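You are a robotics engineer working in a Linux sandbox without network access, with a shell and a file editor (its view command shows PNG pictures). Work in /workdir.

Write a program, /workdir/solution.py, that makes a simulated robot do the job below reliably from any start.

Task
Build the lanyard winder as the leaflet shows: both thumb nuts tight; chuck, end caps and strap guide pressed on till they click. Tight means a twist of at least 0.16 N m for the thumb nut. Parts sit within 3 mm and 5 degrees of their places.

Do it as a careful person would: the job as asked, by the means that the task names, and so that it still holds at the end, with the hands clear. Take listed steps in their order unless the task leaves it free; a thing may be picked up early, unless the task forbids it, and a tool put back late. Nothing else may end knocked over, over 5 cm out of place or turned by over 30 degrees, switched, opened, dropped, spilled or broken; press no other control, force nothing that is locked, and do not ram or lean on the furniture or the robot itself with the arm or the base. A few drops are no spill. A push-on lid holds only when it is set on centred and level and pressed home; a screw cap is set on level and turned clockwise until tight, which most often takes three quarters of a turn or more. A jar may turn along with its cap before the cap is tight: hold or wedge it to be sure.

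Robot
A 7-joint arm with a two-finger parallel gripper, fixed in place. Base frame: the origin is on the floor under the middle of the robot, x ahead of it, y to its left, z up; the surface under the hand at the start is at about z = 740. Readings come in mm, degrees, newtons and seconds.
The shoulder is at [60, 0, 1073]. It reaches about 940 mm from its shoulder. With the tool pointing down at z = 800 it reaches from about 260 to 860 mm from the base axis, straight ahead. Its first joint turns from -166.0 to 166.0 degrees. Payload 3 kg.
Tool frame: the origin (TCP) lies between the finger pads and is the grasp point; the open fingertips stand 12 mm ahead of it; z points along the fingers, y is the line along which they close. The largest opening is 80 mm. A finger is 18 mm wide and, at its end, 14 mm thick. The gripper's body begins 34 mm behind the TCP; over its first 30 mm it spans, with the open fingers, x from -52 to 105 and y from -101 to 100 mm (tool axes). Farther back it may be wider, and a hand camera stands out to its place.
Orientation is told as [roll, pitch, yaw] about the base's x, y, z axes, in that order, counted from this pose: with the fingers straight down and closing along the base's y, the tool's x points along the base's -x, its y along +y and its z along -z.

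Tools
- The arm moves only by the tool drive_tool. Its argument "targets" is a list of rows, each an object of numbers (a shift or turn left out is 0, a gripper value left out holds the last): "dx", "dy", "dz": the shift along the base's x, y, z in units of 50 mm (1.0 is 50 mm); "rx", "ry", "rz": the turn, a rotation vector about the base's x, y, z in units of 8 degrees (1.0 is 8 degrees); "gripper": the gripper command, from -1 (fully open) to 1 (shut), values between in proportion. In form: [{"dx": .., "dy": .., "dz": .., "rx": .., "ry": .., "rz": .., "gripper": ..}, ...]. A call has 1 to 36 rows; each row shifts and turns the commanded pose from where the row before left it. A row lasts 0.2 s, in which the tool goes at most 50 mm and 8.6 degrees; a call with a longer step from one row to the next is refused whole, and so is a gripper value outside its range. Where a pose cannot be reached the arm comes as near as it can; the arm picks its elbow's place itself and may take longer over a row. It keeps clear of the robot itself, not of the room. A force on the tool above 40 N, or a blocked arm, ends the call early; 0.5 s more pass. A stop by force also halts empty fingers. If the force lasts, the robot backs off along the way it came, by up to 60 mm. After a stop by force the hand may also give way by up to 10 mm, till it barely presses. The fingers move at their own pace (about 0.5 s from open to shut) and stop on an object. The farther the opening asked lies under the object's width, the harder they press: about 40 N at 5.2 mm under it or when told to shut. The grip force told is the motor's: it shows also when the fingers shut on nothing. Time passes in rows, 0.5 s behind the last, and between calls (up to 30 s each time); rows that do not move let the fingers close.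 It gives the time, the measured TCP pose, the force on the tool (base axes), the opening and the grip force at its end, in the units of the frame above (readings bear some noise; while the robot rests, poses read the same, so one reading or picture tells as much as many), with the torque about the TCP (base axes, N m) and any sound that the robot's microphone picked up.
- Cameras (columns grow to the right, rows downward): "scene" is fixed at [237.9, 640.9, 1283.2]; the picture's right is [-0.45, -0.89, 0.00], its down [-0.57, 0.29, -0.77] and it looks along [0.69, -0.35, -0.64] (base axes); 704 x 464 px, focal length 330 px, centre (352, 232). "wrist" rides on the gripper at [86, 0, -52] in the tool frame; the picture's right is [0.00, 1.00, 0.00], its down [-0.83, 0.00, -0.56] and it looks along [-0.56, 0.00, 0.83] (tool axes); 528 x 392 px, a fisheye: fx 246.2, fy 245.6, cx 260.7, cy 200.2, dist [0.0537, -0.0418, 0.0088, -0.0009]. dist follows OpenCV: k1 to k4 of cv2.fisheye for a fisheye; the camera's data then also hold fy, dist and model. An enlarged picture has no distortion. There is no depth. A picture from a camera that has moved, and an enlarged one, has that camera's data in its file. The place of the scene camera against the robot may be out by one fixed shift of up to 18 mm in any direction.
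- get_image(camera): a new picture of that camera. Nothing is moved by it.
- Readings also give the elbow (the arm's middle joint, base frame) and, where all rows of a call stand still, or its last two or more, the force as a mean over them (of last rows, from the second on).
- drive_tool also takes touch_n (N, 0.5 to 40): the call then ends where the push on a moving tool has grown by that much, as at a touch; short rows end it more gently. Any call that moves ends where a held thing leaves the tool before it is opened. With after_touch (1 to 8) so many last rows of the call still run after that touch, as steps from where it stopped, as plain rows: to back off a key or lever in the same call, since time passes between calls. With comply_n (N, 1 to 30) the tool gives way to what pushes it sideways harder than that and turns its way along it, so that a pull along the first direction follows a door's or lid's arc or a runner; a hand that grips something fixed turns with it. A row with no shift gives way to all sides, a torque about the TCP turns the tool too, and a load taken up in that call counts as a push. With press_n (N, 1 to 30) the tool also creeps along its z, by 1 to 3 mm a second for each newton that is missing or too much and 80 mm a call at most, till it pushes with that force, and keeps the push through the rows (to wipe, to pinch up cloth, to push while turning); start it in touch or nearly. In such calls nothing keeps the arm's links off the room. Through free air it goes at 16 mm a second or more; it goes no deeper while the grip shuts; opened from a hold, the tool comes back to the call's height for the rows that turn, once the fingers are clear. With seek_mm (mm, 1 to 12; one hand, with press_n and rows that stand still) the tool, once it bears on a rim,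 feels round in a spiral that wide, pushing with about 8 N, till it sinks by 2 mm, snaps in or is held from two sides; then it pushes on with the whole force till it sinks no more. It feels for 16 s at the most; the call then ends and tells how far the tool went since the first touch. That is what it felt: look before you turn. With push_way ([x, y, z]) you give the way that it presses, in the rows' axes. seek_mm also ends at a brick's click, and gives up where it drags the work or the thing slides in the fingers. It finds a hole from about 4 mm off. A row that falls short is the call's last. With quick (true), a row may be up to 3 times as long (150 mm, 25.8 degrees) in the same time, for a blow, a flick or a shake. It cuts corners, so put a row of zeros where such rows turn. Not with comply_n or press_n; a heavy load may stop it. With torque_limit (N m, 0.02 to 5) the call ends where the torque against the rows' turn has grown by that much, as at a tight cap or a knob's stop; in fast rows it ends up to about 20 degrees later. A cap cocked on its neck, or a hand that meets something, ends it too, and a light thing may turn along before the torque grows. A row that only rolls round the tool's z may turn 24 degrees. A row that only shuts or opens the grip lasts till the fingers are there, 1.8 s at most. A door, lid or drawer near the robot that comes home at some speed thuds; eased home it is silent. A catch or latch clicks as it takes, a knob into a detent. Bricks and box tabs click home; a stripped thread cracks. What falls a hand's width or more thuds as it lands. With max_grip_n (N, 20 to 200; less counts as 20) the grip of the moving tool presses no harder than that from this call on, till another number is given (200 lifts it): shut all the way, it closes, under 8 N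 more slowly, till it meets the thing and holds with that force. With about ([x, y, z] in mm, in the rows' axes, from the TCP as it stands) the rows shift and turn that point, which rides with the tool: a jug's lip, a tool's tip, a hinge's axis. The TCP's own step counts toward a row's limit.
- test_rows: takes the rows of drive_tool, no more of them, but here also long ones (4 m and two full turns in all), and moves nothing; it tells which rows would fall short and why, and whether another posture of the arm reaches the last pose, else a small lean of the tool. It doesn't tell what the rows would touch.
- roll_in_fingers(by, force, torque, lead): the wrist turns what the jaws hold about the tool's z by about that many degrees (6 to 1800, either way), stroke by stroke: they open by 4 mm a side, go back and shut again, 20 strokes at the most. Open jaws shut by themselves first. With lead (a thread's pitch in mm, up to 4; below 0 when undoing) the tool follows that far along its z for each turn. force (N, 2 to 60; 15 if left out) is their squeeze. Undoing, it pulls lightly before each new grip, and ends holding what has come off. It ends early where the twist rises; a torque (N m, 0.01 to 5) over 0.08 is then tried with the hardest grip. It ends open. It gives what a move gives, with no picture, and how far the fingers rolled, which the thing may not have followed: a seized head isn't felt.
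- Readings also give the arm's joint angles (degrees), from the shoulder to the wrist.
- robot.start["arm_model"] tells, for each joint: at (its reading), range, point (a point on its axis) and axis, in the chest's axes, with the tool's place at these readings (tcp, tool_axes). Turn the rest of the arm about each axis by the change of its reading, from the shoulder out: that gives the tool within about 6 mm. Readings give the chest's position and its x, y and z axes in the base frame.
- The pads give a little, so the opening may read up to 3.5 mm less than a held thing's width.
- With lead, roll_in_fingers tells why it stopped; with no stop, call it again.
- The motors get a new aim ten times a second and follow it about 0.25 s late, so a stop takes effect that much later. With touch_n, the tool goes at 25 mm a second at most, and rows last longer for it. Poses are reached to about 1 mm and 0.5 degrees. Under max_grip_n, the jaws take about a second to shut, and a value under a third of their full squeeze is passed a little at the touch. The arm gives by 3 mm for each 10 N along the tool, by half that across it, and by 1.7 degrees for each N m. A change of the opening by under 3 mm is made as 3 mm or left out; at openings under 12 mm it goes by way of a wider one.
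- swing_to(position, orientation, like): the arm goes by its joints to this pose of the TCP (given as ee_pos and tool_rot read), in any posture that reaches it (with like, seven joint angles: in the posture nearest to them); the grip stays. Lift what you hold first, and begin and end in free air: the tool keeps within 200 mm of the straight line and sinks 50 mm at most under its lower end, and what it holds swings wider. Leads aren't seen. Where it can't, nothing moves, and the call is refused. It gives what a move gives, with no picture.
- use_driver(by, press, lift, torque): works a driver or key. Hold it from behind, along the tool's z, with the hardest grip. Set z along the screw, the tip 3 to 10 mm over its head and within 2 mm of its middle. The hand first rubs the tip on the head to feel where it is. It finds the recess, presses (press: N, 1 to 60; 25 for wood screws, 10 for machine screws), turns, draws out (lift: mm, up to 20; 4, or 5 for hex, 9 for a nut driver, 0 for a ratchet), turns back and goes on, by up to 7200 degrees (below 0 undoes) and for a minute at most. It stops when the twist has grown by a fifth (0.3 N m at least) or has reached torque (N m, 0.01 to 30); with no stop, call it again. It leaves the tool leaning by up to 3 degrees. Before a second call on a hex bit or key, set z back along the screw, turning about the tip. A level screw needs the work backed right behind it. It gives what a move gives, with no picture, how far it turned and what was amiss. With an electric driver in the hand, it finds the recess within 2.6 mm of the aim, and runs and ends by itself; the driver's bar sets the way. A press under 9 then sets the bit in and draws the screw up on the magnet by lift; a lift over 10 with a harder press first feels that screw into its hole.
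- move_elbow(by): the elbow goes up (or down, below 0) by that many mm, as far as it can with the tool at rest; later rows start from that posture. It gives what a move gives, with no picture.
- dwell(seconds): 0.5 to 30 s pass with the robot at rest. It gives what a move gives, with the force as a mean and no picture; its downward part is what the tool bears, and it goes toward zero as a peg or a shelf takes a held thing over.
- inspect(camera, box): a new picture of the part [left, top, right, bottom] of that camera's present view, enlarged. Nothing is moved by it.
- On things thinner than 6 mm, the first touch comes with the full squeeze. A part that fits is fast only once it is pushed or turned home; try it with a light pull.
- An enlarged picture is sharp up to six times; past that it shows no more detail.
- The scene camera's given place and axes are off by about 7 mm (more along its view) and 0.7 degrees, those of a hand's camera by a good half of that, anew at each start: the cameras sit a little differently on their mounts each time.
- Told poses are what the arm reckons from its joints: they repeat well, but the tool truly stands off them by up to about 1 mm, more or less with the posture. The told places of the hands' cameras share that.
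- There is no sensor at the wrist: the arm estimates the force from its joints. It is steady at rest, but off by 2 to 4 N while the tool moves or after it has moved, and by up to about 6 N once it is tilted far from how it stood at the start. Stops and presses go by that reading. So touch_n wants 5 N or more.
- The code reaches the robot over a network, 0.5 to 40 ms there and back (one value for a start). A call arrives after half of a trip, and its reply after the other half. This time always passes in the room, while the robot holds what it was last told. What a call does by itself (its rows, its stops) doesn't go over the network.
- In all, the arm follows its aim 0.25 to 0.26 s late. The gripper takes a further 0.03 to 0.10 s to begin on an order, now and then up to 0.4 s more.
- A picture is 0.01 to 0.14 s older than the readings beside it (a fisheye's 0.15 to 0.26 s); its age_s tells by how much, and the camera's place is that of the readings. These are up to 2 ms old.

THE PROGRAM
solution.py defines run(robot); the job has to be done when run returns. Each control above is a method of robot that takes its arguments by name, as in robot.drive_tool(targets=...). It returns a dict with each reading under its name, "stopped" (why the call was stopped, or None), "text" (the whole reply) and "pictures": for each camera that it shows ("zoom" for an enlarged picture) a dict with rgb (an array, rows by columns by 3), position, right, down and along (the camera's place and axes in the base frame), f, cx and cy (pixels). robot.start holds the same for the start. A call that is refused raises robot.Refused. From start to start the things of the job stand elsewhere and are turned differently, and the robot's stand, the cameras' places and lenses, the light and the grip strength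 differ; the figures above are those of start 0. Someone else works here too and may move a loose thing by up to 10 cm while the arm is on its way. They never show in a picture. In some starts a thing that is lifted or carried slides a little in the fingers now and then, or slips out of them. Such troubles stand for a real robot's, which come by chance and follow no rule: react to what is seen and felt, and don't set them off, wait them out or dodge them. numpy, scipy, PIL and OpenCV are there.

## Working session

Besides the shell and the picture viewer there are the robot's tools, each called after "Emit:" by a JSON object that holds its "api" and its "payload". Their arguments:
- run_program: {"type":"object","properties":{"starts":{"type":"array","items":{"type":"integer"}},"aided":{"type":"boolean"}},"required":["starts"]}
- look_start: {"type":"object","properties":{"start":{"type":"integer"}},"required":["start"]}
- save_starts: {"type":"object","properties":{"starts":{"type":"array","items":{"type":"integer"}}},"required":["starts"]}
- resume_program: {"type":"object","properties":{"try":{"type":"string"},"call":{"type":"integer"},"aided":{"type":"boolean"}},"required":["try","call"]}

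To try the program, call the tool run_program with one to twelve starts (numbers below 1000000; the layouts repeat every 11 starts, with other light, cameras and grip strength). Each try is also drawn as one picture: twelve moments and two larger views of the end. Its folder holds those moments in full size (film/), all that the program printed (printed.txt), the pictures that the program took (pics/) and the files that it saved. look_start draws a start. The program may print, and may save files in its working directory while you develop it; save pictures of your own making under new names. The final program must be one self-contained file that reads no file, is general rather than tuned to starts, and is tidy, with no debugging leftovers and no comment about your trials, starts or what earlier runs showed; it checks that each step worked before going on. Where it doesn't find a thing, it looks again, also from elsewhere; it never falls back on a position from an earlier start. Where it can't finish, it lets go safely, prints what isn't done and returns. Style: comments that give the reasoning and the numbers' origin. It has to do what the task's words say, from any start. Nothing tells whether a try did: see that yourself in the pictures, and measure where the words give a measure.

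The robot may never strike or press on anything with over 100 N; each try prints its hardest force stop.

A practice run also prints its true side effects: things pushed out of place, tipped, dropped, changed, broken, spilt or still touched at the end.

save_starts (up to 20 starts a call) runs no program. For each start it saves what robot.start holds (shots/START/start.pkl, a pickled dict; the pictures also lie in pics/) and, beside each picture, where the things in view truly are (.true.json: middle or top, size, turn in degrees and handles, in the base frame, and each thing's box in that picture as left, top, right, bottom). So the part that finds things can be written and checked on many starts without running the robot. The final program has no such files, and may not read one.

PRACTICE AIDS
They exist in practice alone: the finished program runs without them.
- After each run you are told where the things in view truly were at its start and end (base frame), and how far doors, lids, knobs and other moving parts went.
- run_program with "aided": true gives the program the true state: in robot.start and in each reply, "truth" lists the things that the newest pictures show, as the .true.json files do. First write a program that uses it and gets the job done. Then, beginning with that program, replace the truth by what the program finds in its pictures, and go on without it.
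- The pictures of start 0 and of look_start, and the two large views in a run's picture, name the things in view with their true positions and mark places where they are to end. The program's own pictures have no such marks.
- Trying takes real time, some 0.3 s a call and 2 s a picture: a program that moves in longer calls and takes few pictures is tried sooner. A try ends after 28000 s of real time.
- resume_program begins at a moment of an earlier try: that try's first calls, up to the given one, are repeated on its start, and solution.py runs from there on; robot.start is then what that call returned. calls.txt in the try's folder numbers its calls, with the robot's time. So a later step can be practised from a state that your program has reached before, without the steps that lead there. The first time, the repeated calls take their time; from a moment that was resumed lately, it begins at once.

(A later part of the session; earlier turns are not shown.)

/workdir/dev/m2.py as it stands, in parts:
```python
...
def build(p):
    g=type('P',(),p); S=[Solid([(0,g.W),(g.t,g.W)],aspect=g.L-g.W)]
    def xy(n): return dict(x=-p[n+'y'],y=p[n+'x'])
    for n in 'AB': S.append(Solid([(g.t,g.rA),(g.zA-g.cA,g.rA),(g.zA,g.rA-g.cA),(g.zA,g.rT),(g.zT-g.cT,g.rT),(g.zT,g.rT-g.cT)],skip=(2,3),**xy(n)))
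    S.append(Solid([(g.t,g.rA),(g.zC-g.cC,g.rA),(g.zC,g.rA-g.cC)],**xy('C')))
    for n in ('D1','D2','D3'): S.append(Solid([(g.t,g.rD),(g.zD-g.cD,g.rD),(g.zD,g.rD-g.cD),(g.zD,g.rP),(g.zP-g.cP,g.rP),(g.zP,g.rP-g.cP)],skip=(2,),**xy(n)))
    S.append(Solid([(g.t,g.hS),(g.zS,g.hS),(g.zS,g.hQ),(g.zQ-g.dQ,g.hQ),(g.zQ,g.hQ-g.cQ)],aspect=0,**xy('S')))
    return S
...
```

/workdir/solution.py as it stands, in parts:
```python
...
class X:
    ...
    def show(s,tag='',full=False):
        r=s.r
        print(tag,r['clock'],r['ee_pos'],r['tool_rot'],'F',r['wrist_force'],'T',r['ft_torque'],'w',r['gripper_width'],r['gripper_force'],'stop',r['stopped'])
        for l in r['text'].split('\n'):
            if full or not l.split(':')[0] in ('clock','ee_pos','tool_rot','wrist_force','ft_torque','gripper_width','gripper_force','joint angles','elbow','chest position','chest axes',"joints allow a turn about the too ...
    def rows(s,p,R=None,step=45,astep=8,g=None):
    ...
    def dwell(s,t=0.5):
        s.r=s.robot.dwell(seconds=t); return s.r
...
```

```bash
cd /workdir
mkdir -p src; cat > src/10_head.py <<'EOF'
"""Builds the lanyard winder as its leaflet shows."""
import itertools
import math

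import cv2
import numpy as np
from scipy.ndimage import map_coordinates
from scipy.spatial.transform import Rotation

TABLE = 740.0

# ---------------------------------------------------------------- poses
# A pose is a 4 x 4 matrix, in mm. Angles are in degrees throughout.


def shift(x=0.0, y=0.0, z=0.0):
    pose = np.eye(4)
    pose[:3, 3] = x, y, z
    return pose


def turn(x=0.0, y=0.0, z=0.0):
    """The pose that turns by this rotation vector."""
    pose = np.eye(4)
    pose[:3, :3] = cv2.Rodrigues(np.radians([x, y, z]).astype(float))[0]
    return pose


def inverse(pose):
    out = np.eye(4)
    out[:3, :3] = pose[:3, :3].T
    out[:3, 3] = -pose[:3, :3].T @ pose[:3, 3]
    return out


def apply(pose, points):
    return np.asarray(points, float) @ pose[:3, :3].T + pose[:3, 3]


def rotation_vector(pose):
    return Rotation.from_matrix(pose[:3, :3]).as_rotvec(degrees=True)


def difference(start, goal):
    """The shift and the rotation vector, in base axes, that lead from one pose to another."""
    return goal[:3, 3] - start[:3, 3], rotation_vector(goal @ inverse(start))


def between(start, goal, share):
    step, spin = difference(start, goal)
    pose = turn(*spin * share) @ start
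    pose[:3, 3] = start[:3, 3] + step * share
    return pose


def moved_to(pose, point):
    out = pose.copy()
    out[:3, 3] = point
    return out


def heading(vector):
    return math.degrees(math.atan2(vector[1], vector[0]))


def wrap(angle, period=360.0):
    return (angle + period / 2) % period - period / 2


def tilt_of(pose):
    return math.degrees(math.acos(np.clip(pose[2, 2], -1, 1)))


DOWN = np.diag([-1.0, 1.0, -1.0, 1.0])


def tool_pose(point, yaw, lean=0.0):
    """Fingers down at yaw, then leant about their closing line; a lean above 0 lifts the camera."""
    return shift(*point) @ turn(z=yaw) @ turn(y=lean) @ DOWN

EOF
cat > src/20_shapes.py <<'EOF'

# ---------------------------------------------------------------- shapes
# All sizes were measured on enlarged pictures of the kit, from several sides.


class Solid:
    """A turned body, or with `longer` a block, given by (height, radius or half width) pairs.

    `longer` is how much more a block's half length along y is than its half width. `mouth` is the
    radius of a hole in the top face and `socket` that of one in the bottom face. The rims at the
    `soft` entries are too rounded or hidden to be looked for.
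    """

    def __init__(self, profile, at=(0, 0), longer=None, mouth=0.0, socket=0.0, soft=()):
        self.z, self.r = np.array(profile, float).T
        self.at = np.array([at[0], at[1], 0.0])
        self.longer, self.mouth, self.socket, self.soft = longer, mouth, socket, soft

    def across(self, points):
        x, y = points[..., 0] - self.at[0], points[..., 1] - self.at[1]
        if self.longer is None:
            return np.hypot(x, y)
        return np.maximum(abs(x), abs(y) - self.longer)

    def contains(self, points, skin=0.15):
        z = points[..., 2]
        radius = np.interp(z, self.z + np.arange(len(self.z)) * 1e-6, self.r)
        return (z > self.z[0] + skin) & (z < self.z[-1] - skin) & (self.across(points) < radius - skin)

    def rim(self, z, r, count):
        if self.longer is None:
            a = np.arange(count) * 2 * np.pi / count
            return np.c_[r * np.cos(a), r * np.sin(a), np.full(count, z)] + self.at
        return np.array([[i * r, j * (r + self.longer), z] for i, j in ((1, 1), (-1, 1), (-1, -1), (1, -1))]) + self.at

    def hull(self):
        return np.vstack([self.rim(z, r, 24) for z, r in zip(self.z, self.r)])

    def edges(self, eye, spacing):
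        """Points and directions along the rims and, as seen from `eye`, the flanks."""
        points, ways = [], []

        def line(a, b):
            length = np.linalg.norm(b - a)
            count = int(np.clip(length / spacing, 2, 40))
            points.append(a + np.outer((np.arange(count) + 0.5) / count, b - a))
            ways.append(np.tile((b - a) / length, (count, 1)))

        def circle(z, r):
            ring = self.rim(z, r, int(np.clip(6.3 * r / spacing, 12, 90)))
            points.append(ring)
            ways.append(np.cross([0, 0, 1 / r], ring - self.at))

        for i, (z, r) in enumerate(zip(self.z, self.r)):
            flank = i > 0 and z - self.z[i - 1] > 1.9 and r == self.r[i - 1]
            if self.longer is None:
                if i not in self.soft:
                    circle(z, r)
                sight = eye - self.at
                if flank and np.hypot(*sight[:2]) > r:
                    spread = math.acos(r / np.hypot(*sight[:2]))
                    for a in math.atan2(sight[1], sight[0]) + np.array([-spread, spread]):
                        foot = self.at + [r * math.cos(a), r * math.sin(a), self.z[i - 1]]
                        line(foot, foot + [0, 0, z - self.z[i - 1]])
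            else:
                corners = self.rim(z, r, 4)
                for j in range(4):
                    if i not in self.soft:
                        line(corners[j], corners[j - 1])
                    if flank:
                        line(corners[j], corners[j] - [0, 0, z - self.z[i - 1]])
        for z, r in ((self.z[-1], self.mouth), (self.z[0], self.socket)):
            if r:
                circle(z, r)
        if not points:
            return np.zeros((0, 3)), np.zeros((0, 3))
        return np.vstack(points), np.vstack(ways)


# The base plate's frame: x along it from the crank's end, y toward the leaflet, z up from the table.
PLATE_HALF = (174.5, 64.5)
PLATE_TOP = 14.0
GEAR_POSTS = [(-110.4, 0.0), (-31.8, 0.0), (13.9, 0.0)]
ROLLER_POSTS = [(77.0, -30.0), (101.0, 28.0), (125.0, -30.0)]
GUIDE_POST = (152.9, 28.0)
PLATE = (
    [Solid([(0, PLATE_HALF[0]), (PLATE_TOP, PLATE_HALF[0])], longer=PLATE_HALF[1] - PLATE_HALF[0], soft=(0,))]
    + [Solid([(14, 6), (48.3, 6), (49.5, 4), (60.8, 4), (61.8, 3)], at, soft=(0, 2, 3)) for at in GEAR_POSTS[:2]]
    + [Solid([(14, 6), (47, 6), (49, 4)], GEAR_POSTS[2], soft=(0,))]
    + [Solid([(14, 7), (71.5, 7), (72, 4), (108.8, 4), (110, 2.85)], at, soft=(0, 2)) for at in ROLLER_POSTS]
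    + [Solid([(14, 7.8), (60, 7.8), (60, 5), (67.8, 5), (70, 3.6)], GUIDE_POST, longer=0, soft=(0,))])

EOF
cat > src/30_vision.py <<'EOF'

# ---------------------------------------------------------------- fitting shapes to pictures

# Where the readings put the hand's camera in the tool frame (columns: right, down, along).
TOLD_MOUNT = np.array([[0, -0.8271, -0.5621, 86.7], [1, 0, 0, 0], [0, -0.5621, 0.8271, -53.0], [0, 0, 0, 1]])


class View:
    """One picture of the hand's camera, with the tool's pose at that moment."""

    def __init__(self, picture, mount, opening):
        axes = np.array([picture['right'], picture['down'], picture['along']], float).T
        told = shift(*picture['position'])
        told[:3, :3] = Rotation.from_matrix(axes).as_matrix()
        self.tool = told @ inverse(TOLD_MOUNT)
        self.camera = self.tool @ mount
        self.opening = opening
        self.rgb = picture['rgb']
        self.focal = np.array([picture['f'], picture.get('fy', picture['f'])])
        self.centre = np.array([picture['cx'], picture['cy']])
        self.fisheye = picture.get('dist') if picture.get('model') == 'fisheye' else None
        # The square root evens out the grain between light and dark areas.
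        self.tone = cv2.GaussianBlur(np.sqrt(self.rgb.astype(np.float32) + 8) * 16, (0, 0), 0.8)
        self.fields = {}

    def pixels(self, local):
        """Where points given in the camera's frame appear."""
        if self.fisheye is None:
            return local[..., :2] / np.maximum(local[..., 2:], 1e-6) * self.focal + self.centre
        off = np.maximum(np.linalg.norm(local[..., :2], axis=-1, keepdims=True), 1e-9)
        angle = np.arctan2(off, local[..., 2:])
        bent = angle * (1 + sum(k * angle ** (2 * i + 2) for i, k in enumerate(self.fisheye)))
        return local[..., :2] / off * bent * self.focal + self.centre

    def project(self, points):
        return self.pixels(apply(inverse(self.camera), points))

    def inside(self, pixels, border=4):
        return np.all((pixels > border) & (pixels < np.array(self.rgb.shape[1::-1]) - border), axis=-1)

    def edge_field(self, blur):
        """Each pixel's edge direction as a doubled angle; its length nears 1 on any clear edge."""
        if blur not in self.fields:
            gx, gy = (cv2.Sobel(self.tone, cv2.CV_32F, *d, scale=0.125) for d in ((1, 0), (0, 1)))
            xx, yy, xy = (gx * gx).sum(2), (gy * gy).sum(2), (gx * gy).sum(2)
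            field = np.dstack([xx - yy, 2 * xy]) / (xx + yy + 6.0)[..., None]
            self.fields[blur] = cv2.GaussianBlur(field, (0, 0), blur) if blur else field
        return self.fields[blur]

    def find_edges(self, pixels, normals, reach):
        """For each pixel the nearest clear edge along its normal, and how far to trust it."""
        steps = np.arange(-reach - 1, reach + 1.01, 0.5)
        track = pixels[:, None] + normals[:, None] * steps[None, :, None] - 0.5
        tones = np.stack([map_coordinates(self.tone[..., c], [track[..., 1], track[..., 0]], order=1, mode='nearest')
                          for c in range(3)], -1)
        slope = np.linalg.norm(tones[:, 2:] - tones[:, :-2], axis=2)
        mid, steps = slope[:, 1:-1], steps[2:-2]
        merit = np.minimum(mid, 12) * (mid >= slope[:, 2:]) * (mid >= slope[:, :-2]) * np.exp(-(steps / reach) ** 2)
        best, row = merit.argmax(1), np.arange(len(pixels))
        before, peak, after = (slope[row, best + k] for k in range(3))
        offset = steps[best] + np.clip(0.25 * (before - after) / np.minimum(before - 2 * peak + after, -1e-6), -1, 1)
        return pixels + normals * offset[:, None], np.minimum(peak / 8, 1) * (peak > 2.5) * (merit[row, best] > 0)


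def finger_solids(opening):
    """The two fingers in the tool frame: pad and tip, then the part that widens toward the body."""
    return [Solid([(low, 9.5), (high, 9.5)], (0, side * (opening / 2 + inner + thick / 2)), longer=thick / 2 - 9.5)
            for side in (-1, 1) for low, high, inner, thick in ((-7, 12.2, 0, 15), (-20, -7, 8, 16), (-40, -20, 10, 18))]


class Outline:
    """The edges of a shape that a view shows, given the shape's pose and what may hide it."""

    def __init__(self, view, solids, pose, others=(), spacing=5.0):
        self.view = view
        eye = apply(inverse(pose), view.camera[:3, 3])
        millimetres = np.linalg.norm(eye - solids[0].at) / view.focal[0]
        parts = [solid.edges(eye, spacing * millimetres) for solid in solids]
        points, ways = (np.vstack([part[k] for part in parts]) for k in (0, 1))
        keep = view.inside(view.project(apply(pose, points)))
        points, ways = points[keep], ways[keep]
        sight = eye - points
        length = np.linalg.norm(sight, axis=1, keepdims=True)
        reach = np.minimum(np.r_[np.geomspace(0.3, 12, 16), np.arange(15, 330, 4)], length)
        rays = points[:, None] + (sight / length)[:, None] * reach[..., None]
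        seen = np.ones(len(points), bool)
        for group, place in [(solids, pose), (finger_solids(view.opening), view.tool), *others]:
            local = apply(inverse(place) @ pose, rays)
            for solid in group:
                seen[seen] = ~solid.contains(local[seen]).any(1)
        self.points, self.ways = points[seen], ways[seen]

    def trace(self, to_camera):
        """Pixels and normals of the edges under one pose in the camera's frame, or under many."""
        spin, place = np.swapaxes(to_camera[..., :3, :3], -1, -2), to_camera[..., None, :3, 3]
        pixels = self.view.pixels(self.points @ spin + place)
        along = self.view.pixels((self.points + 0.1 * self.ways) @ spin + place) - pixels
        along /= np.linalg.norm(along, axis=-1, keepdims=True) + 1e-12
        return pixels, np.stack([-along[..., 1], along[..., 0]], -1)

    def agreement(self, poses, blur=0.0):
        """How well the picture's edges run along the shape's: about 0 by chance, 1 at best."""
        field, scores = self.view.edge_field(blur), []
        if not len(self.points):
            return np.zeros(len(poses))
        for first in range(0, len(poses), 500):
            pixels, normals = self.trace(inverse(self.view.camera) @ np.array(poses[first:first + 500]))
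            u = np.clip(pixels[..., 0].astype(int), 0, field.shape[1] - 1)
            v = np.clip(pixels[..., 1].astype(int), 0, field.shape[0] - 1)
            nx, ny, found = normals[..., 0], normals[..., 1], field[v, u]
            scores.append(((found[..., 0] * (nx * nx - ny * ny) + found[..., 1] * 2 * nx * ny)
                           * self.view.inside(pixels, 1)).mean(1))
        return np.concatenate(scores)


def fit_edges(outlines_at, to_camera, spread, reaches):
    """Robust least squares of edge distances over some unknowns that start at 0.

    `outlines_at(x)` gives the outlines and `to_camera(x)` their poses in their cameras' frames;
    `spread` is how far each unknown is expected to be from 0, `reaches` the search widths in pixels.
    """
    spread = np.array(spread, float)
    x = np.zeros(len(spread))
    for round_, reach in enumerate(reaches):
        if round_ % 3 == 0:
            outlines = outlines_at(x)
        found = []
        for outline, pose in zip(outlines, to_camera(x)):
            pixels, normals = outline.trace(pose)
            found.append((normals, *outline.view.find_edges(pixels, normals, reach)))

        def misses(values):
            return np.concatenate([((o.trace(pose)[0] - edge) * normals).sum(1)
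                                   for o, pose, (normals, edge, _) in zip(outlines, to_camera(values), found)])

        miss, trust = misses(x), np.concatenate([f[2] for f in found])
        slopes = np.array([(misses(x + 0.01 * unit) - miss) / 0.01 for unit in np.eye(len(x))]).T
        step = np.zeros(len(x))
        for _ in range(6):
            # Neighbouring edge points err together, so each counts as 2 pixels uncertain.
            weight = trust / 4 / (1 + ((miss + slopes @ step) / (reach / 4)) ** 2)
            step = -np.linalg.solve(slopes.T @ (slopes * weight[:, None]) + np.diag(spread ** -2),
                                    slopes.T @ (weight * miss) + x / spread ** 2)
        x = x + step
    return x


def nudged(pose, x, pivot=(0, 0, 0), axes=np.eye(4)):
    """A pose shifted by x[:3] and turned by x[3:] about its point `pivot`, both along `axes`."""
    frame = moved_to(axes, apply(pose, pivot))
    return frame @ shift(*x[:3]) @ turn(*x[3:]) @ inverse(frame) @ pose


def fit_pose(views, solids, pose, spread, others=(), pivot=(0, 0, 0), axes=np.eye(4), reaches=(8, 6, 4, 3, 2.5)):
    """The pose near `pose` at which the shape's edges lie on the pictures', and their agreement."""
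    def at(x):
        return nudged(pose, x, pivot, axes)

    def outlines_at(x):
        return [Outline(view, solids, at(x), others) for view in views]

    best = fit_edges(outlines_at, lambda x: [inverse(view.camera) @ at(x) for view in views],
                     np.maximum(spread, 1e-4), reaches)
    return at(best), float(np.mean([o.agreement([at(best)])[0] for o in outlines_at(best)]))


def search_pose(view, solids, pose, ranges, others=(), pivot=(0, 0, 0), axes=np.eye(4), blur=2.0):
    """The best pose on a grid; `ranges` gives (half width, step) for each of the six unknowns to search."""
    grids = [np.arange(-round(r[0] / r[1]), round(r[0] / r[1]) + 1) * r[1] if r else [0.0] for r in ranges]
    turned = np.array([nudged(pose, (0, 0, 0, *spin), pivot, axes) for spin in itertools.product(*grids[3:])])
    steps = np.array(list(itertools.product(*grids[:3]))) @ axes[:3, :3].T
    poses = np.repeat(turned, len(steps), 0)
    poses[:, :3, 3] += np.tile(steps, (len(turned), 1))
    scores = Outline(view, solids, pose, others, spacing=9.0).agreement(poses, blur)
    return poses[scores.argmax()]

EOF
cat > dev/e6.py <<'EOF'

import pickle
def rpy_pose(r): 
    T=shift(*r['ee_pos']); T[:3,:3]=Rotation.from_euler('xyz',r['tool_rot'],degrees=True).as_matrix(); return T@DOWN
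def top_view(view,frame,x0,x1,y0,y1,res,z):
    X,Y=np.meshgrid(np.arange(x0,x1,res),np.arange(y0,y1,res)); P=apply(frame,np.dstack([X,Y,0*X+z]))
    uv=view.project(P).astype(np.float32)-.5
    return cv2.remap(view.rgb,uv[...,0],uv[...,1],cv2.INTER_LINEAR),view.inside(uv)
def find_plate(view):
    im,ok=top_view(view,np.eye(4),0,1100,-1000,1000,4,TABLE+14)
    f=im.astype(np.float32)+8; g=np.log(f[...,1]/f[...,0]); ref=np.median(g[ok&(im.sum(2)>150)])
    m=((g-ref>0.22)&ok&(f[...,1]>f[...,2]*0.95)).astype(np.float32); best=(-9,)
    X,Y=np.meshgrid(np.arange(-56,57)*4.,np.arange(-56,57)*4.)
    for a in range(0,180,2):
        c,s=math.cos(math.radians(a)),math.sin(math.radians(a)); d=np.maximum(abs(X*c+Y*s)-175,abs(Y*c-X*s)-65)
        k=(d<0)/(d<0).sum()-((d>=0)&(d<25))/((d>=0)&(d<25)).sum()
        r=cv2.filter2D(m,-1,k.astype(np.float32),borderType=cv2.BORDER_CONSTANT); i,j=np.unravel_index(r.argmax(),r.shape)
        best=max(best,(r[i,j],j*4.,i*4.-1000,a))
    sc,x,y,a=best; T=shift(x,y,TABLE)@turn(z=a)
    if T[:2,1]@T[:2,3]<0: T=T@turn(z=180)
    return T,sc
def run(robot):
    S=dict(r=robot.start); out={}
    def go(T):
        d,w=difference(rpy_pose(S['r']),T); n=max(1,math.ceil(np.linalg.norm(d)/45),math.ceil(np.linalg.norm(w)/8))
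        S['r']=robot.drive_tool(targets=[dict(zip(('dx','dy','dz','rx','ry','rz'),map(float,np.r_[d/50,w/8]/n)))]*n)
        if S['r']['stopped'] or 'out of reach' in S['r']['text']: print(S['r']['text'])
        S['r']=robot.dwell(seconds=0.5); print(S['r']['joint angles'])
    def zoom(n,b):
        r=robot.inspect(camera='wrist',box=b); out[n]=r['pictures']['zoom']
    def fish(n): out[n]=robot.get_image(camera='wrist')['pictures']['wrist']
    go(moved_to(rpy_pose(S['r']),np.r_[S['r']['ee_pos'][:2],1120])); go(tool_pose((420,0,1120),0)); fish('first')
    T,sc=find_plate(View(out['first'],TOLD_MOUNT,80)); print('plate',T[:3,3],heading(T[:,0]),sc); out['T']=T
    yaw=heading(T[:,1])
    def aim(p,y,lean,d):
        R=tool_pose((0,0,0),yaw+y,lean); C=R@TOLD_MOUNT; return moved_to(R,apply(T,p)-d*C[:3,2]-C[:3,3])
    go(aim((0,0,30),0,0,450)); zoom('whole',[140,80,380,320]); fish('wholef')
    for i,(p,y,l) in enumerate([((100,0,60),40,0),((100,0,60),-40,0),((60,0,50),0,28),((-40,0,40),-40,0),((-40,0,40),40,0)]):
        go(aim(p,y,l,290)); zoom('cal%d'%i,[186,125,336,275])
    for i,u in enumerate((-450,-160,160,450)):
        go(aim((u,-20,0),0,14,480)); zoom('sur%d'%i,[126,55,396,325]); fish('surf%d'%i)
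    pickle.dump(out,open('survey.pkl','wb'))
EOF
cat > build.sh <<'EOF'
#!/bin/bash
cd /workdir; cat src/*.py "$@" > solution.py; python3 -m py_compile solution.py && wc -l solution.py
EOF
chmod +x build.sh; ./build.sh dev/e6.py; python3 -c "
from solution import *
for s in range(11):
    d=pickle.load(open(f'shots/{s}/start.pkl','rb')); T,sc=find_plate(View(d['pictures']['wrist'],TOLD_MOUNT,80)); print(s,T[:3,3],heading(T[:,0]),sc)
"
```

```text
390 solution.py
0 [624.  16. 740.] -90.00000000000001 0.83283263
1 [616. 208. 740.] -90.00000000000001 0.8209683
2 [ 588. -360.  740.] -134.0 0.8222457
3 [ 544. -396.  740.] -134.0 0.7546639
4 [628.  52. 740.] -92.00000000000001 0.39050967
5 [604. 156. 740.] -90.00000000000001 0.8317659
6 [616.   8. 740.] -90.00000000000001 0.8933516
7 [620. 208. 740.] -90.00000000000001 0.8764803
8 [ 616. -328.  740.] -134.0 0.68390584
9 [668.  48. 740.] -90.00000000000001 0.82227445
10 [624. 108. 740.] -90.00000000000001 0.8906304
```

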